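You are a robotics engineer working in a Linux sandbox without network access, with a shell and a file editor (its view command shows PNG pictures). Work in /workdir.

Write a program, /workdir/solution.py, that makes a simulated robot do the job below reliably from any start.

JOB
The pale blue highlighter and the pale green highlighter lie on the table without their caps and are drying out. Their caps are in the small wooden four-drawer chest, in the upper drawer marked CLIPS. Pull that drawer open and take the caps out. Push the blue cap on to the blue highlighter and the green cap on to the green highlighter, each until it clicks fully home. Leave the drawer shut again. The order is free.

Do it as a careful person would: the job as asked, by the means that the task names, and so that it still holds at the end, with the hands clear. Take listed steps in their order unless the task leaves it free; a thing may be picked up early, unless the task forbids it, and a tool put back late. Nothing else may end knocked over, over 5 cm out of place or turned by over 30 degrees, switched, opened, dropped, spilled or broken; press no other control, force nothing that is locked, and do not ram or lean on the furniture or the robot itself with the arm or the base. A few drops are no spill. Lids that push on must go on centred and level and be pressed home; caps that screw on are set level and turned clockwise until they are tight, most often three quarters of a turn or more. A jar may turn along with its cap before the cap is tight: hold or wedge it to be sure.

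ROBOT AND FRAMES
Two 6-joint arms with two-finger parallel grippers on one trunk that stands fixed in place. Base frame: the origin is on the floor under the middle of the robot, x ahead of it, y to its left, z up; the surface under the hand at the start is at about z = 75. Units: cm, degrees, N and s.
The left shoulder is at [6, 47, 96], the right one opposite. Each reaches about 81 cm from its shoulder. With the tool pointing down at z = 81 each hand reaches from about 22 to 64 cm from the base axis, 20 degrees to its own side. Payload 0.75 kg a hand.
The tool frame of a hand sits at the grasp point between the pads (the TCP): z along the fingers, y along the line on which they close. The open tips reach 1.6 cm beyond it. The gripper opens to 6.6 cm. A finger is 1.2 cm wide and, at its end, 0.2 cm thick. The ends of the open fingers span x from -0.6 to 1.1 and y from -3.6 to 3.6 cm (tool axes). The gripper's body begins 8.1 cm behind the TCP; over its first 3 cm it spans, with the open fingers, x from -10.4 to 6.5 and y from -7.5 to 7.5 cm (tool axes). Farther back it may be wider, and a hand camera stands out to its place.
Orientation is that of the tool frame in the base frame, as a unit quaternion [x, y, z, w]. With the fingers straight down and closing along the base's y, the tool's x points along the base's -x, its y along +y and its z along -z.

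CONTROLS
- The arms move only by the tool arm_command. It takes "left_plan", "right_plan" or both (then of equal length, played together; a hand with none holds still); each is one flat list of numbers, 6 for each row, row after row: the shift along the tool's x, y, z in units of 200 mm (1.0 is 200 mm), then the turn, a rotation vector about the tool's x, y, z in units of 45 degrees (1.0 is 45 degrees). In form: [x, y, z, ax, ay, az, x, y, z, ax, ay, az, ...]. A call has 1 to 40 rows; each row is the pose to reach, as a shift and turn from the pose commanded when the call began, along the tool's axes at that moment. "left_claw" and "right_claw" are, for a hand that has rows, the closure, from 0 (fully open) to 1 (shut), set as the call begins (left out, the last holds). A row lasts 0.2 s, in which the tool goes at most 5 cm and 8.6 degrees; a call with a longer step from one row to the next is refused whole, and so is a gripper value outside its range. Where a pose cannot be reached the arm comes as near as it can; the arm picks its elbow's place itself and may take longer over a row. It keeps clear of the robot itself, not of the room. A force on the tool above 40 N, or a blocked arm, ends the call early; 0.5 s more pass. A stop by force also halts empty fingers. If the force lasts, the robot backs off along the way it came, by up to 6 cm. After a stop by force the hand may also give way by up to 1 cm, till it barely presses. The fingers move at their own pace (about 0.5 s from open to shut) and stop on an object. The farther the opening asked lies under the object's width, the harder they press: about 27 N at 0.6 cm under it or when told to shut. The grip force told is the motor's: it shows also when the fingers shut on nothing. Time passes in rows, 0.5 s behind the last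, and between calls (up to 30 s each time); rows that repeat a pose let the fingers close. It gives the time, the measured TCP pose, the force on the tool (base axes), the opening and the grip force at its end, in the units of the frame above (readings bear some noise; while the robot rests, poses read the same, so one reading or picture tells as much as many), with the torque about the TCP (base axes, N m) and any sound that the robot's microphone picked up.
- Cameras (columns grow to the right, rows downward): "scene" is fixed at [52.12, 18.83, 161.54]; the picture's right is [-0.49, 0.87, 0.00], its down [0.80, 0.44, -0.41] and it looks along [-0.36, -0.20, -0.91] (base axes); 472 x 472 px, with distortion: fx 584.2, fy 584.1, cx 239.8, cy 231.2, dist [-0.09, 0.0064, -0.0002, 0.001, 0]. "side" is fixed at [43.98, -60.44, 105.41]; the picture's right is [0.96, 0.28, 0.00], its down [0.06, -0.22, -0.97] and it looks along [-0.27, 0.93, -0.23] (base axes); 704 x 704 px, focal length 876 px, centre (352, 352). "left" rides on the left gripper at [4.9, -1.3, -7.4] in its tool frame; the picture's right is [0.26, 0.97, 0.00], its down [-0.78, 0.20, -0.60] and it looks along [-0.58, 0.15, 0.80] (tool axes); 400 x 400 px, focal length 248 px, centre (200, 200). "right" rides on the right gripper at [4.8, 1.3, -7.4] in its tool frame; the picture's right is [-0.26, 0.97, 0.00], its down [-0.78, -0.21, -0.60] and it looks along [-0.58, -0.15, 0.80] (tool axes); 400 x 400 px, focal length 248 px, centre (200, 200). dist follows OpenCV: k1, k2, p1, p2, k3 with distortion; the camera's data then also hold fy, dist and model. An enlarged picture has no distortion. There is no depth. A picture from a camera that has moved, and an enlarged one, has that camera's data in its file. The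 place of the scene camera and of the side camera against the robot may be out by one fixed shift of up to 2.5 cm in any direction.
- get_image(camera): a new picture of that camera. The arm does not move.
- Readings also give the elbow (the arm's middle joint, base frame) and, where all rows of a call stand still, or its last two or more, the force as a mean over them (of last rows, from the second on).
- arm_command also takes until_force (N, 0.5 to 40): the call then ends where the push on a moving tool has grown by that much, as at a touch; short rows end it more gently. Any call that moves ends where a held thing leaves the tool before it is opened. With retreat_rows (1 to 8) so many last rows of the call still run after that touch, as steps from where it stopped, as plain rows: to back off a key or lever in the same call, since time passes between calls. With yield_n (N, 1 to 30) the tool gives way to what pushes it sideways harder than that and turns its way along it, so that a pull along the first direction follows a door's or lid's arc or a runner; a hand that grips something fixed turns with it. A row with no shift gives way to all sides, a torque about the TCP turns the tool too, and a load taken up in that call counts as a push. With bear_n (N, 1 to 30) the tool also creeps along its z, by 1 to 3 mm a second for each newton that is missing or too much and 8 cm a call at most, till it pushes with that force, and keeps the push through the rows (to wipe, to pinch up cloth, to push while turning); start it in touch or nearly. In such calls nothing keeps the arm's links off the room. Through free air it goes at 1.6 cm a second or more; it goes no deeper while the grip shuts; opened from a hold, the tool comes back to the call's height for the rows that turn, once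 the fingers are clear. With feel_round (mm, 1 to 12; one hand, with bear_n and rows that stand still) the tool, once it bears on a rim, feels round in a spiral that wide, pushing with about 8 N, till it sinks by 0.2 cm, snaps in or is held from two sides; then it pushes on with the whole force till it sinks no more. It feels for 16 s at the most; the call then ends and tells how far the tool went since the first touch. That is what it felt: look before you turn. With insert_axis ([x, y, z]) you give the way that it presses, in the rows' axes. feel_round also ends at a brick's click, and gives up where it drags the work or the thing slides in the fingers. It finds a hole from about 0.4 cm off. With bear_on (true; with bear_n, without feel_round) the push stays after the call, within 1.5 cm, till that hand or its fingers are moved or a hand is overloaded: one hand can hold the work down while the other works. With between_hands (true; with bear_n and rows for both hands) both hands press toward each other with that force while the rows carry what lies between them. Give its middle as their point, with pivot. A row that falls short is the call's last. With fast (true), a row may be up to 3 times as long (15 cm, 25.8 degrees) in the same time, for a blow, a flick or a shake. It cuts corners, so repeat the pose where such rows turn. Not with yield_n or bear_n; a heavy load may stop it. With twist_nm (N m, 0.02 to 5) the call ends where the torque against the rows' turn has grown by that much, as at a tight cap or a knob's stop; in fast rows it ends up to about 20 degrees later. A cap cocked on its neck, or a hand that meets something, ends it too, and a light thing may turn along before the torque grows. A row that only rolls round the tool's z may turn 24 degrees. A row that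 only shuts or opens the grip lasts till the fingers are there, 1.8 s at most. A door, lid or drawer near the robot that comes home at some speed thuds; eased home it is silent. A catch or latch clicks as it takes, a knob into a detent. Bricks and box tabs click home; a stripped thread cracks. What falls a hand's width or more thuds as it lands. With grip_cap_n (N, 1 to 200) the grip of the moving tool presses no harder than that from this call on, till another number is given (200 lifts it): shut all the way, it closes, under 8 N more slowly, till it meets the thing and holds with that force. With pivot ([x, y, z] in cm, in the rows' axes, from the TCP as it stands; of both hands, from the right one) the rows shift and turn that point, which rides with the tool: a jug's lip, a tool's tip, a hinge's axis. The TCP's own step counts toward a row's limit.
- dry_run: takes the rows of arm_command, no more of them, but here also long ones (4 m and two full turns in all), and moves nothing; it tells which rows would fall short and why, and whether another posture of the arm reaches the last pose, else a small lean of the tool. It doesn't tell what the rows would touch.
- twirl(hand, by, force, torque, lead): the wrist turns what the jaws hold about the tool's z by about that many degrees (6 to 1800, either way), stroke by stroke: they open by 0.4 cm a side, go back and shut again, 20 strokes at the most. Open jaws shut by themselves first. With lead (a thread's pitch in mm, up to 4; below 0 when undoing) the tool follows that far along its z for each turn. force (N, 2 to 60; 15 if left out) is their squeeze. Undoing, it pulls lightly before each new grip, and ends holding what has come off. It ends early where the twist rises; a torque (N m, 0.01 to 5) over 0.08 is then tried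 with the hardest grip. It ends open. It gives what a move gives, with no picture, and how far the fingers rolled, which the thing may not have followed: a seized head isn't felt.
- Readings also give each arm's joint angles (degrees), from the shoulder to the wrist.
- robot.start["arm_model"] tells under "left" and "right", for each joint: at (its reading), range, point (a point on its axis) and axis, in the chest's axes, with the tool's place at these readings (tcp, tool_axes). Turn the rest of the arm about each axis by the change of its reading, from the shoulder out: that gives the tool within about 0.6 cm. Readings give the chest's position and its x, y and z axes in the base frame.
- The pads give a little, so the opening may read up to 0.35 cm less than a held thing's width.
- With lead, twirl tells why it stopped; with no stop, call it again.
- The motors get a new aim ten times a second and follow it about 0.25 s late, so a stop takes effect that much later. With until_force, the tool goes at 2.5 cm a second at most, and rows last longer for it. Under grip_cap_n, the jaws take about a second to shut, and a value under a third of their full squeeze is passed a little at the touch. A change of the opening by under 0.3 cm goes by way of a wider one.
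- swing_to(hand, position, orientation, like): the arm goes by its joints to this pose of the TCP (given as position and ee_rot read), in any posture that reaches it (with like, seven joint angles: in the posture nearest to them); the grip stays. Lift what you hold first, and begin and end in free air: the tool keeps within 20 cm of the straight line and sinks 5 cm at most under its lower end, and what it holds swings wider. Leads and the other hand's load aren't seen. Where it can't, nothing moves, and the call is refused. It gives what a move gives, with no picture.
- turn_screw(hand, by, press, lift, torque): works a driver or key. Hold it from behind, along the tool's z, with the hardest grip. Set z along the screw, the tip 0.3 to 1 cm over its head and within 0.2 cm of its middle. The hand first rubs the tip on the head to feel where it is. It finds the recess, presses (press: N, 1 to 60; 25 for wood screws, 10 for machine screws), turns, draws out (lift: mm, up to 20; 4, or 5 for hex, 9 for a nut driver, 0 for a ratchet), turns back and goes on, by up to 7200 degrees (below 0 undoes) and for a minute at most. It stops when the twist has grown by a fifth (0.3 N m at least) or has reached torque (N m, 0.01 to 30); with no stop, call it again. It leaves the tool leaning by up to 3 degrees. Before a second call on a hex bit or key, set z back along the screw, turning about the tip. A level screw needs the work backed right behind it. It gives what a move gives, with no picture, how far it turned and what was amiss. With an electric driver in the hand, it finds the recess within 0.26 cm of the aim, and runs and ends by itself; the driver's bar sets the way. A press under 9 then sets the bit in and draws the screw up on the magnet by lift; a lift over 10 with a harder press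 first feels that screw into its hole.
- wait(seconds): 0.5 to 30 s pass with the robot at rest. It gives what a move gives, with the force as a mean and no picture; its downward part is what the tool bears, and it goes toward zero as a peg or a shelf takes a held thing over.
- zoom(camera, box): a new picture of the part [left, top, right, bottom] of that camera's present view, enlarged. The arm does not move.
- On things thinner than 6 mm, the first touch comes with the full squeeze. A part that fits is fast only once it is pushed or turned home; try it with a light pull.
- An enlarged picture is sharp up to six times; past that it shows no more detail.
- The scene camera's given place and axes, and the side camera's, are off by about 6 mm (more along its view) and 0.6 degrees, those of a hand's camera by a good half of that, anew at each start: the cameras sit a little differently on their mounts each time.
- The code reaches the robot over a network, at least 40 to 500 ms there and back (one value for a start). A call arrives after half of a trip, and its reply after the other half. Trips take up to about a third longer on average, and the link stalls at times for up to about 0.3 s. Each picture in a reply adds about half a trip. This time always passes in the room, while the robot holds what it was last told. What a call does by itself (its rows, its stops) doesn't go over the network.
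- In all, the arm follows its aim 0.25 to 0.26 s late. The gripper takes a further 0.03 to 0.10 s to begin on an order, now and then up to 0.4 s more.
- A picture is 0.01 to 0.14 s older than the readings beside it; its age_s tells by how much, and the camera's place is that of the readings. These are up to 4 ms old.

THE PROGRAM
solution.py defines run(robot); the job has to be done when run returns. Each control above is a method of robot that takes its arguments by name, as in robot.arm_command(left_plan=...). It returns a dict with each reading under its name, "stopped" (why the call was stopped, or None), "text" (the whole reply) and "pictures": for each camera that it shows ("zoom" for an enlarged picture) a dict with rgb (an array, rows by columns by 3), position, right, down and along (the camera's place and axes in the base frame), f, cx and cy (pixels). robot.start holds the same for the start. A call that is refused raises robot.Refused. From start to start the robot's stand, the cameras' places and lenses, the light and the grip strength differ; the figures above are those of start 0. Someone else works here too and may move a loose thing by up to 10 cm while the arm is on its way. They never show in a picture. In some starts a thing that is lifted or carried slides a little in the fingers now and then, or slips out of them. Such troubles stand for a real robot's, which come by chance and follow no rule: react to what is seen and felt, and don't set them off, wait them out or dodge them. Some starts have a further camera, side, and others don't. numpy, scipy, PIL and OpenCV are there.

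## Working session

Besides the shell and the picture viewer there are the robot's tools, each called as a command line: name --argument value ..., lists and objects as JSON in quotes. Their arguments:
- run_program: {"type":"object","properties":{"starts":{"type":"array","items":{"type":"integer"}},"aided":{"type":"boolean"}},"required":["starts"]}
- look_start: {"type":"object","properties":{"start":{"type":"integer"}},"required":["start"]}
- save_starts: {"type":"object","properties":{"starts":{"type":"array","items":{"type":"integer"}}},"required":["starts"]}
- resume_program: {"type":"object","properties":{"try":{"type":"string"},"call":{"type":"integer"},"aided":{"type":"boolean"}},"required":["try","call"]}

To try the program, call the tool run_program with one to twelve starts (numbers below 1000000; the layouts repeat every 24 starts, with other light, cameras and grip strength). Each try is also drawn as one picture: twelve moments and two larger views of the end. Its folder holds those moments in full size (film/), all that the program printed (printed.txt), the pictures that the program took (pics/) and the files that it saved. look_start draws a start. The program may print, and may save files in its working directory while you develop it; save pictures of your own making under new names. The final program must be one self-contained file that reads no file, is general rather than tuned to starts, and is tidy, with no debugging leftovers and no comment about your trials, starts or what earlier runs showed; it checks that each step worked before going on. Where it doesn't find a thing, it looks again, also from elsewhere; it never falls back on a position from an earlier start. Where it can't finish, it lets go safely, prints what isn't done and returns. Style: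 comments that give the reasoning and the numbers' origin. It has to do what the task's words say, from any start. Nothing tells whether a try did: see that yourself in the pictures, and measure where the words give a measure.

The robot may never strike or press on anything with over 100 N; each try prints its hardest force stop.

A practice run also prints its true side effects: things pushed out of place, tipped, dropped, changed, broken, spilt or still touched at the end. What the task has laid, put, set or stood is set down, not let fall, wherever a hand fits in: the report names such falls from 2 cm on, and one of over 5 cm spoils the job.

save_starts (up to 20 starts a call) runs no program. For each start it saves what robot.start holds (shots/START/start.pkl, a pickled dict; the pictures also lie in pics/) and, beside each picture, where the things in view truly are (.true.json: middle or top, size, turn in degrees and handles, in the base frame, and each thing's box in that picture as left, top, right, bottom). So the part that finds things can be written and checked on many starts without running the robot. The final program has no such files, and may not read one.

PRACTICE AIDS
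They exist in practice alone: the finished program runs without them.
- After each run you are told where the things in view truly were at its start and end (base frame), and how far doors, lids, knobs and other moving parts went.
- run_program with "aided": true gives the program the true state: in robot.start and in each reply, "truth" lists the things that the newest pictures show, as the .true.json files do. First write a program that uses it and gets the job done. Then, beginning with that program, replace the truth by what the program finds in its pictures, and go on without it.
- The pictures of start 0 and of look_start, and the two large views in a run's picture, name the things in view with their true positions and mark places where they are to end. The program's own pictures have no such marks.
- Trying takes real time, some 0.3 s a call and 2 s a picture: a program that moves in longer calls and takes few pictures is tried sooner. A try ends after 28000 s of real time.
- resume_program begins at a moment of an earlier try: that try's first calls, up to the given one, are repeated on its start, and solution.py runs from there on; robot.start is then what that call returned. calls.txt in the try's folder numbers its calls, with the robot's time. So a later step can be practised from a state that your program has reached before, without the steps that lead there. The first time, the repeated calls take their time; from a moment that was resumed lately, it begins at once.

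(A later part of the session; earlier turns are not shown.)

```bash
cd /workdir && ls dev && wc -l dev/p*.py && cat dev/mk.sh dev/d.sh && cat dev/p0_geom.py dev/p1_fit.py
```

```text
crop.py
d.sh
e1.py
e2.py
e3.py
e4.py
e5.py
e6.py
e7.py
e8.py
e9.py
g1.py
g2.py
g3.py
g4.py
g5.py
geo.py
hooks.py
kin.py
lib0.py
mk.sh
mont.py
off.py
p0_geom.py
p1_fit.py
p2_shapes.py
p3_arm.py
p4_find.py
p5_plan.py
p6_task.py
rp.py
shapefit.py
t1.py
t10.py
t11.py
t12.py
t13.py
t14.py
t15.py
t16.py
t17.py
t2.py
t3.py
t4.py
t5.py
t6.py
t7.py
t8.py
t9.py
viz.py
   67 dev/p0_geom.py
  251 dev/p1_fit.py
   55 dev/p2_shapes.py
  211 dev/p3_arm.py
  165 dev/p4_find.py
   63 dev/p5_plan.py
  452 dev/p6_task.py
 1264 total
#!/bin/bash
cd /workdir/dev; cat p0_geom.py p1_fit.py p2_shapes.py p3_arm.py p4_find.py "$@" hooks.py > ../solution.py; python3 -m py_compile ../solution.py && wc -l ../solution.py
#!/bin/bash
# usage: d.sh run [first line]
tail -n +${2:-1} /workdir/runs/$1*/dbg.txt | sed 's/np.float64//g; s/np.float32//g; s/np.int64//g; s/  */ /g' | cut -c1-260
import copy

import cv2
import numpy as np
from scipy.ndimage import gaussian_filter1d, map_coordinates
from scipy.spatial import ConvexHull
from scipy.spatial.transform import Rotation

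X, Y, Z = np.eye(3)


# ---------------------------------------------------------------- poses (4 x 4 matrices; cm, degrees)

def turn(vector):
    return Rotation.from_rotvec(vector, degrees=True).as_matrix()


def turn_vector(matrix):
    return Rotation.from_matrix(matrix).as_rotvec(degrees=True)


def unit(vector):
    return np.asarray(vector, float) / np.linalg.norm(vector)


def angle(a, b):
    return np.degrees(np.arccos(np.clip(unit(a) @ unit(b), -1, 1)))


def pose(position=(0, 0, 0), axes=np.eye(3)):
    result = np.eye(4)
    result[:3, :3], result[:3, 3] = axes, position
    return result


def inverse(frame):
    return pose(-frame[:3, :3].T @ frame[:3, 3], frame[:3, :3].T)


def carry(frame, points):
    """Points given in the frame, in the axes that the frame itself is given in."""
    return np.asarray(points, float) @ frame[:3, :3].T + frame[:3, 3]


def moved(frame, shift, rotation=(0, 0, 0)):
    """The frame shifted, and turned about its own origin, both along the outer axes."""
    return pose(frame[:3, 3] + shift, turn(rotation) @ frame[:3, :3])


def nudged(frame, step):
    """The frame shifted by step[:3] and turned by step[3:6] along its own axes."""
    return frame @ pose(step[:3], turn(step[3:6]))


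def difference(goal, frame):
    """The shift and the turn, as one vector of six, with which moved() takes the frame to the goal."""
    return np.r_[goal[:3, 3] - frame[:3, 3], turn_vector(goal[:3, :3] @ frame[:3, :3].T)]


def heading(vector):
    return np.degrees(np.arctan2(vector[1], vector[0]))


def hand_axes(yaw, lean):
    """Fingers down and closing along y, then leant with the tips forward, then turned about the vertical."""
    return turn(Z * yaw) @ turn(-Y * lean) @ np.diag([-1.0, 1.0, -1.0])


# ---------------------------------------------------------------- pictures and the fit of shapes to their edges

class Picture:
    """A picture with its camera; .frame has the columns right, down, along and place."""

    def __init__(self, data):
        u, _, v = np.linalg.svd(np.column_stack([data["right"], data["down"], data["along"]]))
        self.frame = pose(data["position"], u @ v)
        self.f, self.centre = data["f"], np.array([data["cx"], data["cy"]])
        self.k1 = data["dist"][0] if "dist" in data else 0.0
        self.rgb = np.asarray(data["rgb"], np.float32)
        self.size = len(self.rgb)
        self.hidden = []  # convex solids that hide what lies behind them, in the frame's outer axes

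    def without(self, solids):
        result = copy.copy(self)
        result.hidden = self.hidden + list(solids)
        return result

    def project(self, points):
        local = (np.asarray(points, float) - self.frame[:3, 3]) @ self.frame[:3, :3]
        flat = local[..., :2] / np.maximum(local[..., 2:], 0.5)
        if self.k1:
            flat = flat * (1 + self.k1 * np.minimum((flat ** 2).sum(-1, keepdims=True), 1.0))
        return flat * self.f + self.centre

    def ray(self, pixel):
        return unit(self.frame[:3, :3] @ np.r_[(np.asarray(pixel) - self.centre) / self.f, 1.0])

    def inside(self, pixels, margin=0):
        return ((pixels > margin) & (pixels < self.size - margin)).all(-1)

    def mask(self, solids, grow=0):
        result = np.zeros((self.size, self.size), np.uint8)
        for solid in solids:
            hull = cv2.convexHull(np.round((self.project(solid) - 0.5) * 8).astype(np.int32))
            cv2.fillConvexPoly(result, hull, 1, shift=3)
        kernel = cv2.getStructuringElement(cv2.MORPH_ELLIPSE, (2 * abs(grow) + 1,) * 2)
        return (cv2.dilate if grow > 0 else cv2.erode)(result, kernel) > 0

    def resample(self, image, points):
        """What the image (of this picture's size) shows at a grid of points in space; 0 outside it."""
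        pixels = (self.project(points) - 0.5).astype(np.float32)
        return cv2.remap(image.astype(np.float32), pixels[..., 0], pixels[..., 1], cv2.INTER_LINEAR)


def sample(image, pixels, order=1):
    return map_coordinates(image, [pixels[..., 1] - 0.5, pixels[..., 0] - 0.5], order=order, mode="nearest")


def outline(picture, solids, frame, spacing=4.0):
    """Points on the outline of convex solids given in the frame, with their outward normals in the picture."""
    hulls = []
    for solid in solids:
        pixels = picture.project(carry(frame, solid))
        order = cv2.convexHull(pixels.astype(np.float32), returnPoints=False).ravel()
        side = np.roll(pixels[order], -1, 0) - pixels[order]
        length = np.linalg.norm(side, axis=1) + 1e-9
        hulls.append((solid[order], pixels[order], np.c_[side[:, 1], -side[:, 0]] / length[:, None], length))
    points, normals = [], []
    for corners, _, normal, length in hulls:
        ends = np.cumsum(length)
        along = np.arange(spacing / 2, ends[-1], max(spacing, ends[-1] / 600))
        k = np.searchsorted(ends, along)
        share = 1 - (ends[k] - along) / length[k]
        local = corners[k] + share[:, None] * (np.roll(corners, -1, 0)[k] - corners[k])
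        pixels = picture.project(carry(frame, local))
        free = np.ones(len(k), bool)
        for other, other_pixels, other_normal, _ in hulls:
            if other is not corners:
                free &= ((pixels[:, None] - other_pixels) * other_normal).sum(-1).max(1) > 1.5
        points.append(local[free])
        normals.append(normal[k][free])
    return np.vstack(points), np.vstack(normals)


def wireframe(picture, solids, frame, spacing=4.0):
    """Like outline, but with the visible creases between facets too."""
    camera = carry(inverse(frame), picture.frame[:3, 3])
    hulls, ends = [ConvexHull(solid) for solid in solids], []
    for hull in hulls:
        facet, corner = np.nonzero(hull.neighbors > np.arange(len(hull.neighbors))[:, None])
        pair = hull.equations[[facet, hull.neighbors[facet, corner]]]
        facing = (pair @ np.r_[camera, 1] > 0).sum(0)
        shown = (facing == 1) | (facing == 2) & ((pair[0, :, :3] * pair[1, :, :3]).sum(1) < 0.87)  # 30 degrees
        ends.append(hull.points[hull.simplices[facet[:, None], (corner[:, None] + (1, 2)) % 3]][shown])
    ends = np.vstack(ends)
    side = np.diff(picture.project(carry(frame, ends)), axis=1)[:, 0]
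    length = np.linalg.norm(side, axis=1) + 1e-9
    total = np.cumsum(length)
    along = np.arange(spacing / 2, total[-1], max(spacing, total[-1] / 1200))
    k = np.searchsorted(total, along)
    points = ends[k, 1] + ((total[k] - along) / length[k])[:, None] * (ends[k, 0] - ends[k, 1])
    free = np.ones(len(k), bool)
    for hull in hulls:  # a point is hidden if its line of sight enters a solid, taken a hair smaller, before it
        near, far = (carry(pose(), at) @ hull.equations[:, :3].T + hull.equations[:, 3] + 0.01 for at in (camera, points))
        share = near / np.where(near == far, 1e-9, near - far)
        free &= np.where(near > far, share, 0).max(1) > np.where(near <= far, share, 1).min(1).clip(max=1)
    return points[free], (side[:, ::-1] * (1, -1) / length[:, None])[k][free]


class Sight:
    """A shape in one picture, where a measure drawn from the colours falls off across the shape's outline."""

    lines = staticmethod(outline)

    def __init__(self, picture, solids, measure, contrast, margin=3):
        self.picture, self.solids, self.contrast = picture, solids, contrast
        self.image = measure(cv2.GaussianBlur(picture.rgb, (0, 0), 0.8))
        self.blocked = picture.mask(picture.hidden, margin)

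    def fall(self, lines, side):
        """How steeply the measure falls along lines of points half a pixel apart, averaged to both sides."""
        profile = sum(sample(self.image, lines + k * side) for k in (-1, 0, 1)) / 3
        return -2 * gaussian_filter1d(profile, 1.5, axis=1, order=1, mode="nearest")

    def edges(self, frame, reach):
        """The shape's points in view, their normals, where the steepest fall near each lies, and if it is clear."""
        points, normals = self.lines(self.picture, self.solids, frame)
        pixels = self.picture.project(carry(frame, points))
        keep = self.picture.inside(pixels, 3) & ~sample(self.blocked, pixels, 0)
        points, normals, pixels = points[keep], normals[keep], pixels[keep]
        steps = np.arange(-reach - 2, reach + 2.01, 0.5)
        line = pixels[:, None] + steps[:, None] * normals[:, None]
        fall = self.fall(line, normals[:, None, ::-1] * (1.5, -1.5))
        fall[sample(self.blocked, line, 0) | ~self.picture.inside(line, 1)] = 0
        peak = (fall >= np.roll(fall, 1, 1)) & (fall >= np.roll(fall, -1, 1)) & (np.abs(steps) <= reach)
        score = fall * peak * (1 - 0.5 * (steps / reach) ** 2)
        best, rows = np.clip(score.argmax(1), 1, len(steps) - 2), np.arange(len(points))
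        before, top, after = (fall[rows, best + k] for k in (-1, 0, 1))
        offset = steps[best] + np.clip(0.25 * (before - after) / np.minimum(before - 2 * top + after, -1e-9), -0.5, 0.5)
        return points, normals, pixels + offset[:, None] * normals, (score[rows, best] > 0) & (top > self.contrast)

    def evidence(self, pixels, normals, blur):
        """How much each pixel looks like an edge with that normal, give or take blur pixels."""
        across = normals * max(2.5, blur)
        return np.clip(sample(self.image, pixels - across, 0) - sample(self.image, pixels + across, 0), 0, 20 * self.contrast)

    def scores(self, frame, shifts, step):
        """How well the shape fits in the frame after each of the shifts, which are step apart."""
        points, normals = self.lines(self.picture, self.solids, frame, 7.0)
        pixels = self.picture.project(carry(frame, points) + shifts[:, None])
        evidence = self.evidence(pixels, normals, 0.8 * step * self.picture.f / np.linalg.norm((frame - self.picture.frame)[:3, 3]))
        return (evidence * (self.picture.inside(pixels) & ~sample(self.blocked, pixels, 0))).mean(-1)

    def sweep(self, guesses, axes, reach, step):
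        """The guess that fits best once it is shifted by up to reach (three numbers) along the axes."""
        shifts = grid(reach, step) @ axes.T
        scores = np.array([self.scores(guess, shifts, min(step)) for guess in guesses])
        guess, shift = np.unravel_index(scores.argmax(), scores.shape)
        return moved(guesses[guess], shifts[shift])


class CloseSight(Sight):
    """A shape so near that its facets show. A shaded facet may be darker than what is behind it, and a crease stronger
    than the outline beside it; so all edges are modelled, and any change of colour across them counts."""

    lines = staticmethod(wireframe)

    def __init__(self, picture, solids):
        super().__init__(picture, solids, lambda rgb: np.stack([brightness(rgb), 1.5 * coolness(rgb)]), 0.012)
        self.maps = {}

    def fall(self, lines, side):
        profiles = [sum(sample(image, lines + k * side) for k in (-1, 0, 1)) / 3 for image in self.image]
        return 2 * np.linalg.norm(gaussian_filter1d(np.array(profiles), 1.5, axis=2, order=1, mode="nearest"), axis=0)

    def evidence(self, pixels, normals, blur):
        size = int(np.clip(round(blur), 1, 6))
        if size not in self.maps:  # for each of 12 directions: the edges that face that way, weak ones nearly as strong
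            down, right = np.gradient([cv2.GaussianBlur(image, (0, 0), 0.8) for image in self.image], axis=(1, 2))
            whole = np.sqrt((right ** 2 + down ** 2).sum(0)) + 1e-9
            parts = [np.linalg.norm(right * np.cos(way) + down * np.sin(way), axis=0) for way in np.arange(12) * np.pi / 12]
            self.maps[size] = np.array([cv2.GaussianBlur(cv2.dilate(((part / whole) ** 8 * whole ** 2 / (whole ** 2 + 0.025 ** 2)).astype(np.float32),
                                                                    np.ones((size // 2 * 2 + 1,) * 2)), (0, 0), size / 2) for part in parts])
        column, row = np.clip(pixels, 0, self.picture.size - 1).astype(int).transpose(2, 0, 1)
        return self.maps[size][np.round(np.arctan2(normals[:, 1], normals[:, 0]) * 12 / np.pi).astype(int) % 12, row, column] - 0.15


def grid(reach, step):
    return box(*(np.arange(-(far // near), far // near + 1) * near for far, near in zip(reach, step)))


class Fit:
    """Finds the numbers x that lay shapes on their edges.

    place(x) gives one frame for each sight; spread is how far each number is expected to lie from 0. For each
    sight .seen counts its outline points in view and .share tells which part of them has an edge within 1.5 px.
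    """

    EDGE_NOISE = 2.0  # px; well over one point's scatter, since neighbours along an edge err together

    def __init__(self, sights, place, spread, reaches, start=None):
        spread = np.asarray(spread, float)
        x = np.zeros(len(spread)) if start is None else np.array(start, float)
        for reach in reaches:
            edges = [sight.edges(frame, reach) for sight, frame in zip(sights, place(x))]

            def misses(values):
                return np.concatenate([((sight.picture.project(carry(frame, points)) - found) * normals).sum(1)
                                       for sight, frame, (points, normals, found, _) in zip(sights, place(values), edges)])

            clear = np.concatenate([edge[3] for edge in edges])
            miss = misses(x)
            slope = np.column_stack([(misses(x + step) - miss) / 1e-3 for step in np.diag(spread * 1e-3)])
            step = np.zeros(len(x))
            for width in np.geomspace(1.5 * reach, max(1.0, reach / 4), 6):
                weight = clear / (1 + ((miss + slope @ step) / width) ** 2) ** 2 / max(self.EDGE_NOISE, reach / 2) ** 2
                normal = slope.T @ (weight[:, None] * slope) + np.eye(len(x))
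                step = -np.linalg.solve(normal, slope.T @ (weight * miss) + x / spread)
            x = x + step * spread
        good = np.split(clear & (np.abs(misses(x)) < 1.5), np.cumsum([len(edge[0]) for edge in edges])[:-1])
        self.x, self.frames = x, place(x)
        self.doubt = np.sqrt(np.diag(np.linalg.inv(normal))) * spread
        self.seen = np.array([len(part) for part in good])
        self.share = np.array([part.sum() / max(len(part), 1) for part in good])


def brightness(rgb):
    return np.log(rgb.mean(-1) + 12)


def darkness(rgb):
    return -brightness(rgb)


def blueness(rgb):
    """Wood and brass reflect little blue, so paper and pale plastic stand out against them in it."""
    return np.log(rgb[..., 2] + 12)


def woodness(rgb):
    """Red less blue, against the brightness round about: a ratio pixel by pixel would shift blurred edges."""
    return (rgb[..., 0] - rgb[..., 2]) / cv2.GaussianBlur(rgb[..., 0] + rgb[..., 2] + 20, (0, 0), 8)


def coolness(rgb):
    """Pale blue and pale green against wood, however each is shaded."""
    return np.log((rgb[..., 1] + rgb[..., 2]) / 2 + 8) - np.log(rgb[..., 0] + 8)


def paleness(rgb):
    """Pens and caps against the dark table as well as against wood and floor tiles."""
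    return brightness(rgb) + 1.5 * coolness(rgb)


def narrowing(picture, point, slack):
    """Reaches for a fit, in px: from what a slack of so many cm comes to at that point, down to 3."""
    widest = max(slack * picture.f / np.linalg.norm(point - picture.frame[:3, 3]), 3)
    return np.r_[np.geomspace(widest, 3, 6), 3]
```

```bash
cd /workdir && cat dev/p2_shapes.py dev/p3_arm.py
```

```text
# ---------------------------------------------------------------- shapes (measured in enlarged pictures)

TABLE = 75.0


def box(xs, ys, zs):
    return np.array([(x, y, z) for x in xs for y in ys for z in zs], float)


def stacked(*sections):
    """A convex solid through cross-sections, each given as (z, corners in x and y)."""
    return np.array([(x, y, z) for z, corners in sections for x, y in corners])


def circle(diameter):
    around = np.radians(np.arange(0, 360, 15))
    return diameter / 2 * np.c_[np.cos(around), np.sin(around)]


def octagon(*corners):
    return [(i * x, j * y) for x, y in corners for i in (-1, 1) for j in (-1, 1)]


# Pen and cap share one frame once the cap is home: its origin is at the pen's shoulder and the cap's mouth, z runs
# from the pen's tail to the cap's closed end, x across the thin way and y across the wide way.
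THIN, WIDE, BARREL, NOSE, CAP_LENGTH = 1.2, 1.5, 9.05, 2.13, 3.6
OCTAGON, CAP_END = octagon((THIN / 2, 0.34), (0.26, WIDE / 2)), octagon((0.42, 0.55), (0.18, WIDE / 2))
PEN = [stacked((-BARREL, OCTAGON), (-0.04, OCTAGON)),
       box((-THIN / 2, THIN / 2), (-WIDE / 2, WIDE / 2), (-0.04, 0)),
       stacked((0, circle(0.84)), (1.15, circle(0.84)), (1.58, circle(0.52))),
       box((-0.12, 0.12), (-0.2, 0.2), (1.58, NOSE))]
CAP = [stacked((0, OCTAGON), (2.75, OCTAGON), (CAP_LENGTH, CAP_END))]
CAPPED = [stacked((-BARREL, OCTAGON), (2.75, OCTAGON), (CAP_LENGTH, CAP_END))]

# The chest's frame has its origin at the foot of the front's middle, x into the chest, y to the left and z up.
CHEST = box((0, 15), (-12.5, 12.5), (0, 15))
COLUMN, ROW = 6.1, 7.2  # the drawers lie this far to either side of the middle, and this far above each other
LABEL_Z, KNOB_Z = 12.88, 10.5  # of the upper drawers: the label's middle and that of the knob's head
LABEL = box((-0.08,), (-2.5, 2.5), (-0.75, 0.75))
LABELS = [LABEL + (0, y, z) for y in (-COLUMN, COLUMN) for z in (LABEL_Z, LABEL_Z - ROW)]
TRAVEL, DRAWER_FLOOR = 11.0, 8.2
FRONT, TRAY = box((0, 0.65), (-5.7, 5.7), (7.85, 14.3)), box((0.65, 12), (-5.5, 5.5), (7.85, 13.5))

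TIP = np.array([0.42, 0.0, 1.61])  # the middle of the fingers' ends in the tool frame


def fingers(opening):
    """In the tool frame: the fingers' ends, which have straight edges, and hulls round their roots."""
    def solid(side, *levels):  # each level: the way back from the tip, the way back that sets its width, thickness
        return np.array([(x, side * (opening / 2 + y), TIP[2] - back) for back, spread, thick in levels
                         for x in (-0.07 - 0.35 * spread, 0.91 + 0.2 * spread) for y in (0.1 * back, thick)])
    return ([solid(side, (0, 0, 0.15), (4, 4, 1.98)) for side in (-1, 1)],
            [solid(side, (3.7, 3.7, 1.85), (5, 5.5, 2.4), (6.2, 6.6, 2.6), (9, 6, 2.7)) for side in (-1, 1)])


# ---------------------------------------------------------------- the arms

class Trouble(Exception):
    """A step did not work out."""


class Arm:
    """One arm with its hand and camera. Its poses are as its own motors read them, which is up to 2 cm and 6 degrees
    from the truth; so whatever it must meet exactly is found with its own camera from close by."""

    JOINTS = [0, 1, 3, 4, 5, 6]  # the readings' third entry is no joint
    STICK = np.array([0.15, 1.0, 0.48, 0.2, 0.27, 0.2])  # degrees by which each joint's aim must lead before it moves
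    STIFFNESS = np.array([3.0, 3.7, 6.0, 1.0, 2.1, 1.0])  # N m for each degree that it leads by more
    FULL = 6.6  # the widest opening

    def __init__(self, robot, side, team):
        self.robot, self.side, self.team = robot, side, team
        self.model = {key: np.array(value) for key, value in robot.start["arm_model"][side].items()}
        self.trunk = np.array(robot.start["chest position"], float)
        self.note(robot.start)
        self.aim, self.sag = self.tool, np.zeros(6)
        self.lens = Picture(robot.start["pictures"][side])
        self.mount = inverse(self.tool) @ self.lens.frame  # the camera's frame in the tool's
        self.still, self.heard = True, ""

    def call(self, control, **arguments):
        """Calls a control of the robot, and lets both arms take note of the reply."""
        reply = getattr(self.robot, control)(**arguments)
        for arm in self.team:
            arm.heard += str(reply.get("heard", ""))
            if "left_position" in reply:
                arm.note(reply)
                arm.still = control == "wait"
        return reply

    def note(self, reply):
        self.tool = pose(reply[self.side + "_position"], Rotation.from_quat(reply[self.side + "_ee_rot"]).as_matrix())
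        self.joints = np.array(reply[self.side + "_joint angles"], float)[self.JOINTS]
        self.opening = reply[self.side + "_opening"]

    def kinematics(self, joints):
        """The tool's pose at these joint angles, and how it shifts and turns with each."""
        frame, lines = pose(self.trunk), []
        for value, k in zip(joints, self.JOINTS):
            axis, point = unit(self.model["axis"][k]), self.model["point"][k]
            lines.append((frame[:3, :3] @ axis, carry(frame, point)))
            rotation = turn(axis * (value - self.model["at"][k]))
            frame = frame @ pose(point - rotation @ point, rotation)
        tool = frame @ pose(self.model["tcp"], self.model["tool_axes"].T)
        axes, points = np.array(lines).transpose(1, 0, 2)
        return tool, np.vstack([np.radians(np.cross(axes, tool[:3, 3] - points)).T, axes.T])

    def follow(self, path):
        """The joint angles and their effects along a path of poses, and whether all of it is within reach."""
        joints, states, within = self.joints, [], True
        low, high = self.model["range"][self.JOINTS].T
        for goal in path:
            for _ in range(3):
                tool, effect = self.kinematics(joints)
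                step = np.linalg.solve(effect.T @ effect + 1e-4 * np.eye(6), effect.T @ difference(goal, tool))
                joints = joints + np.clip(step, -10, 10)
            within &= np.abs(step).max() < 0.5 and (joints > low + 3).all() and (joints < high - 3).all()
            states.append((joints, effect))
        return states, within

    def route(self, goal, pace):
        """Poses on the straight way to the goal, turning the long way round where the wrist's stop bars the short."""
        shift, short = np.split(difference(goal, self.tool), 2)
        size = np.linalg.norm(short)
        routes = []
        for rotation in [short] + ([short * (1 - 360 / size)] if size > 45 else []):
            count = int(np.ceil(max(np.linalg.norm(shift) / pace, np.linalg.norm(rotation) / 6, 1)))
            path = [moved(self.tool, shift * share, rotation * share) for share in np.linspace(0, 1, count + 1)]
            routes.append((path, *self.follow(path)))
            if routes[-1][2]:
                return routes[-1]
        return routes[0]

    def reaches(self, goal, bend=0):
        """Whether the arm gets there with elbow and wrist still bent by so many degrees; straighter, it moves coarsely."""
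        _, states, within = self.route(goal, 5.0)
        return within and np.abs(states[-1][0][[2, 4]]).min() > bend

    def rows(self, aims):
        steps = [inverse(self.aim) @ aim for aim in aims]
        return [float(value) for step in steps for value in np.r_[step[:3, 3] / 20, turn_vector(step[:3, :3]) / 45]]

    def play(self, aims, opening=None, partner_aims=None):
        """Sends poses as rows; and as many for the other arm, if they are given."""
        plans = [(self, aims)] + [(arm, partner_aims) for arm in self.team if partner_aims and arm is not self]
        for first in range(0, len(aims), 40):
            order = {arm.side + "_plan": arm.rows(plan[first:first + 40]) for arm, plan in plans}
            if opening is not None:
                order[self.side + "_claw"] = float(np.clip(1 - opening / self.FULL, 0, 1))
            reply = self.call("arm_command", **order)
            for arm, plan in plans:
                arm.aim = plan[:first + 40][-1]
                if reply["stopped"] or np.linalg.norm(arm.aim[:3, 3] - arm.tool[:3, 3]) > 7:
                    arm.aim = arm.tool  # after a stop, or out of reach, the robot aims where the arm has got to
            if self.aim is self.tool:
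                break
        return reply

    def rest(self):
        """Lets the arms come to a stand and reads them again: they creep by a millimetre after a move."""
        if not self.still:
            self.call("wait", seconds=0.5)

    def strain(self, force, point):
        """The shift and turn of the aim at which the resting arm would bear on the point with that force."""
        effect = self.follow([self.tool])[0][0][1]
        load = np.r_[np.degrees(force), np.cross(point - self.tool[:3, 3], force)] / 100
        return effect @ (effect.T @ load / self.STIFFNESS)

    def move(self, goal, pace=2.0, opening=None):
        """Goes straight to the goal at so many cm a row. Each joint's aim leads by what the joint needs to move."""
        path, states, _ = self.route(goal, pace)
        first, effect = states[0]
        lead = np.clip((self.lag(effect) - self.sag) / self.STICK, -1, 1)
        anchor, aims = first, []
        for place, (joints, effect) in zip(path[1:], states[1:]):
            going = np.abs(joints - anchor) > 0.04
            lead, anchor = np.where(going, np.sign(joints - anchor), lead), np.where(going, joints, anchor)
            aims.append(moved(place, *np.split(effect @ (self.sag + lead * self.STICK), 2)))
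        reply = self.play(spread_out(self.aim, aims + aims[-1:]), opening)
        if not reply["stopped"]:
            joints, effect = self.follow([self.tool])[0][0]
            lag = self.lag(effect)
            went = (np.abs(joints - first) > 0.1) & going
            self.sag = np.clip(np.where(went, lag - lead * self.STICK, np.clip(self.sag, lag - self.STICK, lag + self.STICK)), -2, 2)
        return reply

    def lag(self, effect):
        return np.linalg.solve(effect.T @ effect + 1e-4 * np.eye(6), effect.T @ difference(self.aim, self.tool))

    def settle(self, goal, within=0.1, pace=2.0, opening=None):
        """Moves to the goal and corrects until the reading is that near it."""
        for _ in range(4):
            self.move(goal, pace, opening)
            opening = None
            if np.linalg.norm(goal[:3, 3] - self.tool[:3, 3]) < within:
                return

    def push(self, shift, pace=0.5):
        """Shifts the aim itself, so that a force that the hand already exerts is kept."""
        count = int(np.ceil(max(np.linalg.norm(shift) / pace, 1)))
        return self.play([moved(self.aim, np.multiply(shift, k / count)) for k in range(1, count + 1)])

    def grip(self, opening):
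        """Sets the fingers and waits for them: they need up to 0.5 s to begin and 0.5 s to go."""
        return self.play([self.aim] * 5, opening)

    def look(self, at=None):
        """A picture from the hand, enlarged round the given points if there are any."""
        self.rest()
        if at is None:
            data = self.call("get_image", camera=self.side)["pictures"][self.side]
        else:
            self.lens.frame = self.tool @ self.mount
            data = self.call("zoom", camera=self.side, box=window(self.lens, at))["pictures"]["zoom"]
        picture = Picture(data)
        picture.frame = self.tool @ self.mount
        picture.hidden = [carry(self.tool, solid) for part in fingers(self.opening) for solid in part]
        return picture

    def learn_mount(self, views):
        """Finds where the camera really sits from where the fingers show in views, given as (picture, opening)."""
        camera = self.mount[:3, 3]

        def fingers_frame(x):
            return pose(camera + x[:3], turn(x[3:])) @ pose(-camera)

        def sights(x, margin):
            result = []
            for picture, opening in views:
                ends, roots = fingers(opening)
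                own = copy.copy(picture)
                own.frame, own.hidden = self.mount, [carry(fingers_frame(x), root) for root in roots]
                result.append(Sight(own, ends, darkness, 0.08, margin))
            return result

        fit, x = None, np.zeros(6)
        for margin, reaches in ((14, (28, 20, 14, 10)), (6, (10, 6, 4, 3))):
            fit = Fit(sights(x, margin), lambda v: [fingers_frame(v)] * len(views), [0.35] * 6, reaches, x)
            x = fit.x
        if fit.share.mean() < 0.4:
            return False
        self.mount = inverse(fit.frames[0]) @ self.mount
        return True


def spread_out(start, aims):
    """The poses, with more put between those that lie too far apart for one row (5 cm, 8.6 degrees)."""
    result = []
    for aim in aims:
        shift, rotation = np.split(difference(aim, start), 2)
        count = int(np.ceil(max(np.linalg.norm(shift) / 4.5, np.linalg.norm(rotation) / 8, 1)))
        result += [moved(start, shift * k / count, rotation * k / count) for k in range(1, count + 1)]
        start = aim
    return result


def window(picture, points):
    """The square part of a picture that holds the points, enlarging six times at most."""
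    pixels = np.clip(picture.project(np.reshape(points, (-1, 3))), 0, picture.size)
    low, high = pixels.min(0), pixels.max(0)
    size = int(np.clip((high - low).max(), picture.size / 6 + 1, picture.size - 1))
    left, top = np.clip((low + high - size) / 2, 0, picture.size - size).astype(int).tolist()
    return [left, top, left + size, top + size]
```

```bash
cd /workdir && cat dev/p4_find.py dev/p5_plan.py dev/hooks.py
```

```text
# ---------------------------------------------------------------- finding the chest

def spot_chest(picture):
    """The chest's frame, roughly, where the picture best matches a wooden front with four paper labels; or None."""
    wood = [(0, y, z) for y in (-11.5, -10, -2, 0, 2, 10, 11.5) for z in np.arange(1, 14.1, 1.45)]
    wood += [(0, side * COLUMN + y, LABEL_Z - row + z) for side in (-1, 1) for row in (0, ROW)
             for y in (-2, 2) for z in (-4.5, -1.7, 1.5)]
    paper = [label.mean(0) + (0, y, 0) for label in LABELS for y in np.linspace(-2, 2, 7)]
    beside = [(0, y, z) for y in (-13.7, 13.7) for z in range(0, 13, 2)] + [(-1, y, -0.7) for y in range(-12, 13, 2)]
    points = np.vstack([wood, paper, beside])
    pattern = np.repeat([1.0, 0.3, 0.0], [len(wood), len(paper), len(beside)])
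    image = woodness(cv2.GaussianBlur(picture.rgb, (0, 0), 2.5))
    hidden = picture.mask(picture.hidden, 4)
    places = picture.frame[:3, 3] * (1, 1, 0) + box(np.arange(6, 40, 1.0), np.arange(-22, 22, 0.8), TABLE + np.arange(-4, 4.1))
    best, found = 0.62, None
    for yaw in (-20, -10, 0, 10, 20):
        pixels = picture.project(places[:, None] + points @ turn(Z * yaw).T)
        column, row = np.clip(pixels, 0, picture.size - 1).astype(int).transpose(2, 0, 1)
        score = correlation(image[row, column], pattern, picture.inside(pixels) & ~hidden[row, column])
        if score.max() > best:
            best, found = score.max(), pose(places[score.argmax()], turn(Z * yaw))
    return found


def correlation(values, pattern, seen):
    """Of each row of values with the pattern, over the part seen, and marked down where that part is small."""
    count = seen.sum(-1, keepdims=True) + 1e-6
    a, b = ((v - (v * seen).sum(-1, keepdims=True) / count) * seen for v in (values, pattern))
    return (a * b).sum(-1) / np.sqrt((a * a).sum(-1) * (b * b).sum(-1) + 1e-6) * seen.mean(-1) ** 0.4


def paper(rgb):
    """Paper against wood, with the lettering (strokes of under 9 px) filled in."""
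    return cv2.morphologyEx(blueness(rgb), cv2.MORPH_CLOSE, np.ones((9, 9), np.uint8))


def fit_chest(picture, chest, column, out, play, slack):
    """The chest's frame, and how far its upper drawer in that column stands out, from labels and outlines.

    The drawer is believed to be out by so much, give or take play; the chest to be there, give or take slack.
    """
    drawer = chest @ pose((-out, column, 0))
    hidden = [carry(chest, box((0, 17), (-14, 14), (15, 20)))]  # the top has no outline against the table
    parts = []  # each a sight, and whether it moves with the drawer
    if out > 1:
        hidden.append(carry(drawer, box((0, out), (-6.3, 6.3), (7.2, 15))))
        parts.append((Sight(picture.without([carry(chest, CHEST)]), [FRONT, TRAY], woodness, 0.015), True))
    if carry(inverse(drawer), picture.frame[:3, 3])[0] < -4:  # seen edgewise, a label tells nothing
        parts.append((Sight(picture, [LABEL + Z * LABEL_Z], paper, 0.03), True))
    parts += [(Sight(picture.without(hidden), [label], paper, 0.03), False) for label in LABELS
              if not np.allclose(label.mean(0)[1:], (column, LABEL_Z))]
    parts.append((Sight(picture.without(hidden), [CHEST], woodness, 0.012), False))
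    knob = pose((0, 0, KNOB_Z))

    def place(x):
        frame = nudged(drawer @ knob, x) @ inverse(knob)
        return [frame if moves else frame @ pose((out + x[6], -column, 0)) for _, moves in parts]

    fit = Fit([sight for sight, _ in parts], place, [2, 2, 2, 5, 5, 5, play], narrowing(picture, carry(drawer, Z * KNOB_Z), slack))
    return fit, fit.frames[-1], out + fit.x[6]


def word_likeness(picture, label, word):
    """How well the ink on a label (given by the frame at its middle) correlates with the word in block letters."""
    ys, zs = np.meshgrid(np.linspace(2.2, -2.2, 132), np.linspace(0.56, -0.56, 34))
    sheet = picture.resample(brightness(picture.rgb), carry(label, np.stack([0 * ys, ys, zs], -1)))
    ink = cv2.morphologyEx(sheet, cv2.MORPH_BLACKHAT, np.ones((9, 9), np.uint8))
    letters = []
    for letter in word:  # the labels are typewritten, so all letters take up the same room
        cell = np.zeros((60, 70), np.uint8)
        cv2.putText(cell, letter, (20, 45), cv2.FONT_HERSHEY_SIMPLEX, 1.4, 255, 3)
        left, top, width, height = cv2.boundingRect(cell)
        margin = max(4, 14 - width // 2)
        letters.append(cv2.resize(cell[top:top + height, left - margin:left + width + margin], (20, 30), interpolation=cv2.INTER_AREA))
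    written = np.pad(np.hstack(letters), 4).astype(np.float32)
    return max(cv2.matchTemplate(cv2.GaussianBlur(ink, (0, 0), 1.5),
                                 cv2.GaussianBlur(cv2.resize(written, (width, height), interpolation=cv2.INTER_AREA), (0, 0), 1.5),
                                 cv2.TM_CCOEFF_NORMED).max() for width in range(70, 120, 2) for height in range(20, 34, 2))


# ---------------------------------------------------------------- finding pens and caps

class Thing:
    """A pen or a cap as one picture shows it."""

    def __init__(self, picture, shape, guess, measure, spread, slack):
        self.shape, self.measure = shape, measure
        middle = pose(middle_of(shape))
        sight = Sight(picture, shape, measure, 0.02)
        self.fit = Fit([sight], lambda x: [nudged(guess @ middle, x) @ inverse(middle)], spread,
                       narrowing(picture, carry(guess, middle[:3, 3]), slack))
        self.frame, self.share, self.seen = self.fit.frames[0], self.fit.share[0], self.fit.seen[0]
        self.middle = carry(self.frame, middle[:3, 3])
        self.whole = self.seen > 0.8 * len(outline(picture, shape, self.frame)[0])
        body = picture.rgb[picture.mask([carry(self.frame, shape[0])], -1) & ~sight.blocked]
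        body = body[body.max(-1) < 250]  # overexposed parts have lost their hue
        self.tint = np.log(body[:, 2].sum() / body[:, 1].sum()) if len(body) > 8 else np.nan  # blue over green


def middle_of(shape):
    return (np.vstack(shape).min(0) + np.vstack(shape).max(0)) / 2


LYING = [turn(Z * yaw) @ turn(Y * 90) for yaw in range(0, 360, 6)]
STANDING = [turn(Z * yaw) for yaw in range(0, 180, 30)]


def search(picture, mask, ground, kinds, measure):
    """The things that rest on the ground (a frame with z up) and fill the mask. Kinds are (shape, ways to rest)."""
    hidden = picture.mask(picture.hidden, 3)
    mask, things = mask & ~hidden, []
    camera = carry(inverse(ground), picture.frame[:3, 3])
    for _ in range(8):
        pixels = np.argwhere(mask)[:, ::-1]
        pixels = pixels[::max(len(pixels) // 1200, 2)] + 0.5
        rays = np.c_[(pixels - picture.centre) / picture.f, np.ones(len(pixels))] @ (ground[:3, :3].T @ picture.frame[:3, :3]).T
        rays = rays[rays[:, 2] < -0.6 * np.linalg.norm(rays, axis=1)]  # a flatter view tells too little
        if len(rays) < 10:
            break
        filled = np.where(hidden, 0.5, cv2.GaussianBlur(mask.astype(np.float32), (0, 0), 1.0))
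        tried = []
        for shape, ways in kinds:
            corners = shape[0][:8] * (0.8, 0.8, 0)
            low, high = np.vstack(shape)[:, 2].min(), shape[0][:, 2].max()
            inner = np.vstack([corners[k % 2::2] + Z * z for k, z in enumerate(np.linspace(low + 0.2, high - 0.2, 8))])
            inner = np.vstack([inner] + [solid.mean(0) for solid in shape[2:] for _ in range(3)]) - middle_of(shape)
            height = -(np.vstack(shape) - middle_of(shape)).dot(ways[0][2]).min()
            places = camera + rays * ((height - camera[2]) / rays[:, 2:])
            scores = np.array([sample(filled, picture.project(carry(ground, places[:, None] + inner @ axes.T)), 0).mean(-1)
                               for axes in ways])
            # An upright cap fills its patch however it is turned, and a pen nearly so with its ends swapped.
            best = scores.max(1).argmax()
            for way in range(len(ways)) if ways is STANDING else (best, best - len(ways) // 2):
                if scores[way].max() > 0.7:
                    guess = ground @ pose(places[scores[way].argmax()], ways[way]) @ pose(-middle_of(shape))
                    spread = [0.7, 0.7, 0.7, 2, 2, 20] if ways is STANDING else [0.7, 1, 1, 10, 5, 3]
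                    tried.append(Thing(picture, shape, guess, measure, spread, 0.6))
        if not tried:
            break
        best = max(tried, key=lambda thing: thing.seen * (thing.share - 0.4))
        if best.share > 0.7 and best.whole:
            things.append(best)
        mask = mask & ~picture.mask([carry(best.frame, solid) for solid in best.shape], 4)
    return things


def on_table(picture):
    """Pens and caps on the table: pale things much brighter than the table on both sides of them."""
    rgb = cv2.GaussianBlur(picture.rgb, (0, 0), 1.0)
    size = int(2.8 * picture.f / (picture.frame[2, 3] - TABLE)) | 1
    around = cv2.morphologyEx(brightness(rgb), cv2.MORPH_OPEN, cv2.getStructuringElement(cv2.MORPH_ELLIPSE, (size, size)))
    mask = (brightness(rgb) - around > 0.4) & (coolness(rgb) > -0.15)
    return search(picture, mask, pose(Z * TABLE), [(PEN, LYING), (CAPPED, LYING), (CAP, LYING), (CAP, STANDING)], brightness)


def in_drawer(picture, drawer):
    """Caps in the open drawer: what is not wood-coloured, seen through its open top."""
    image = coolness(cv2.GaussianBlur(picture.rgb, (0, 0), 1.2))
    inside = picture.mask([carry(drawer, box((0.7, TRAVEL), (-5.1, 5.1), (13.5,)))]) & ~picture.mask(picture.hidden, 3)
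    if not inside.any():
        return []
    mask = inside & (image > np.median(image[inside]) + 0.17)
    return search(picture, mask, drawer @ pose(Z * DRAWER_FLOOR), [(CAP, STANDING), (CAP, LYING)], coolness)


# ---------------------------------------------------------------- room for the hands

BODY = box((-10.4, 6.5), (-7.5, 7.5), (-11.1, -8.1))  # the gripper's body, as the robot's data give it
CAMERA = box((3, 7), (-3, 3), (-9.4, -5.6))
WRIST = box((-4.5, 4.5), (-4.5, 4.5), (-26, -11))


def hand_points(opening):
    """Points all over a hand, in the tool frame; close together on the fingers, which go into tight places."""
    points = [box(*np.linspace(part.min(0), part.max(0), count).T) for part, count in ((BODY, 6), (CAMERA, 3), (WRIST, 4))]
    for part in fingers(opening):
        for solid in part:
            levels = solid.reshape(-1, 4, 3)
            rings = np.concatenate([np.linspace(a, b, 8) for a, b in zip(levels, levels[1:])])
            points += [rings.reshape(-1, 3), (rings[:, 1] + rings[:, 3]) / 2]
    return np.vstack(points)


def room(tools, points, obstacles):
    """The least distance of points that ride with any of these poses from obstacles, given as (frame, box)."""
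    points, least = np.vstack([carry(tool, points) for tool in tools]), np.inf
    for frame, solid in obstacles:
        local = carry(inverse(frame), points)
        beyond = np.maximum(solid.min(0) - local, local - solid.max(0))
        least = min(least, (np.linalg.norm(np.maximum(beyond, 0), axis=1) + np.minimum(beyond.max(1), 0)).min())
    return least


def hand_boxes(tool):
    return [(tool, part) for part in (BODY, CAMERA, WRIST, box((-2.2, 2.2), (-3.5, 3.5), (-8.1, -2.5)), box((-1, 1.5), (-2, 2), (-2.5, 1.6)))]


def furniture(chest, column, out):
    """The chest with what stands on it, its drawer, and the robot's own stand."""
    drawer = chest @ pose((-out, column, 0))
    return ([(pose(), box((-50, 16.5), (-100, 100), (0, 87))), (chest, box((-2, 0), (-7, 7), (2.5, 4)))]
            + [(chest, part) for part in (CHEST, box((2, 15), (-12.5, 12.5), (0, 17.5)), box((4.3, 15), (-12.5, 12.5), (0, 21)))]
            + [(drawer, part) for part in (FRONT, box((-2, 0), (-0.75, 0.75), (9.7, 11.3)), box((0, 12), (-5.5, 5.5), (7.4, 7.6)),
                                           box((0, 12), (-5.5, -5.1), (7.8, 13.5)), box((0, 12), (5.1, 5.5), (7.8, 13.5)))])


def table(height):
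    return pose(), box((-100, 200), (-200, 200), (0, height))


def tips_at(point, axes):
    return pose(point - axes @ TIP, axes)


def vantage(arm, target, distance, axes):
    """The pose from which the camera sees the target at that distance, just over the gap between the fingers."""
    camera = arm.mount[:3, 3]
    return pose(target - axes @ (camera + distance * unit(TIP + X - camera)), axes)


def squared(frame):
    """A thing's frame in the tool's, once the shut pads have centred it and turned its flats parallel to them."""
    across = frame[:3, np.abs(frame[1, :2]).argmax()]
    across = across * np.sign(across[1])
    middle = carry(frame, Z * carry(inverse(frame), TIP)[2])
    return pose(middle * (1, 0, 1), turn(unit(np.cross(across, Y) + 1e-9) * angle(across, Y))) @ pose(-middle) @ frame

# ======== development hooks
import pickle, sys, time, os
np.set_printoptions(precision=2, suppress=True, linewidth=220)
LOG=[]; TRUTH={}
class Spy:
    def __init__(s,r): s._r=r; s.start=r.start; s.Refused=r.Refused; s.t=0; s.n=0; s._keep(r.start)
    def _keep(s,r):
        if r.get('truth'): TRUTH['now']=r['truth']
        if 'time' in r: s.t=r['time']
    def __getattr__(s,k):
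        f=getattr(s._r,k)
        def g(**a):
            s.n+=1
            r=f(**a); s._keep(r)
            LOG.append((k,a,{x:y for x,y in r.items()}))
            if r.get('stopped'): dbg('   STOP',r['stopped'])
            for key in r:
                if 'sound' in key or 'hear' in key: dbg('   SOUND',key,r[key])
            return r
        return g
def truth(name): return [t for t in TRUTH.get('now',[]) if t['name']==name]
def true_joint():
    P=[t for t in truth('highlighter') if t['centre'][2]>78]; C=[t for t in truth('highlighter cap') if t['tilt']>20 and t['centre'][2]>78]
    if not P or not C: return ''
    def d(t): a,b=np.radians([t['yaw'],t['tilt']]); g=np.sign(np.sin(a)); return np.array([g*np.cos(a)*np.sin(b),g*np.sin(a)*np.sin(b),np.cos(b)])
    p,c=P[0],C[0]; z=d(p); z=z*np.sign(z[1]); w=d(c); w=w*np.sign(w[1]); y=unit(np.cross(Z,z)); x=np.cross(y,z)
    v=np.array(c['centre'])-1.8*w-np.array(p['centre'])-3.45*z
    return f"TRUE {np.array([v@x,v@y,v@z])} {p['yaw']:.0f}/{p['tilt']} {c['yaw']:.0f}/{c['tilt']}"
NF=[0]
_fit_init=Fit.__init__
def _spy_fit(self,sights,place,spread,reaches,start=None):
    _fit_init(self,sights,place,spread,reaches,start)
    self._dbg=(sights,place(np.zeros(len(spread)) if start is None else np.array(start,float)))
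Fit.__init__=_spy_fit
def show(fit,name):
    sights,f0=fit._dbg; pics={}
    for s,a,b in zip(sights,f0,fit.frames):
        p=s.picture
        if id(p.rgb) not in pics:
            im=np.ascontiguousarray((255*(p.rgb[...,::-1]/255.)**.75).astype(np.uint8))
            pics[id(p.rgb)]=im
        im=pics[id(p.rgb)]
        pts,nr,fd,cl=s.edges(b,3); px=p.project(carry(b,pts)); ok=cl&(abs(((px-fd)*nr).sum(1))<1.5)
        for q,o in zip(px,ok): cv2.circle(im,(int(q[0]*8-4),int(q[1]*8-4)),5,(0,200,0) if o else (0,0,255),-1,cv2.LINE_AA,3)
    os.makedirs('dbg',exist_ok=True)
    for im in pics.values():
        NF[0]+=1
        cv2.putText(im,f'{np.round(fit.share,2)} {fit.seen}',(3,im.shape[0]-6),0,.42,(0,255,255),1,cv2.LINE_AA)
        cv2.imwrite(f'dbg/{NF[0]:03d}_{name}.jpg',im,[1,90])
SPY=[None]
def dbg(*a):
    with open('dbg.txt','a') as f: print(f'[{SPY[0].n} t={SPY[0].t:.0f}]',*a,file=f)
_run=run
def run(robot):
    SPY[0]=Spy(robot)
    try: _run(SPY[0])
    except Exception as e:
        import traceback; dbg(traceback.format_exc()); print('CRASH',repr(e))
    finally: pickle.dump((robot.start,LOG),open('log.pkl','wb'))
```

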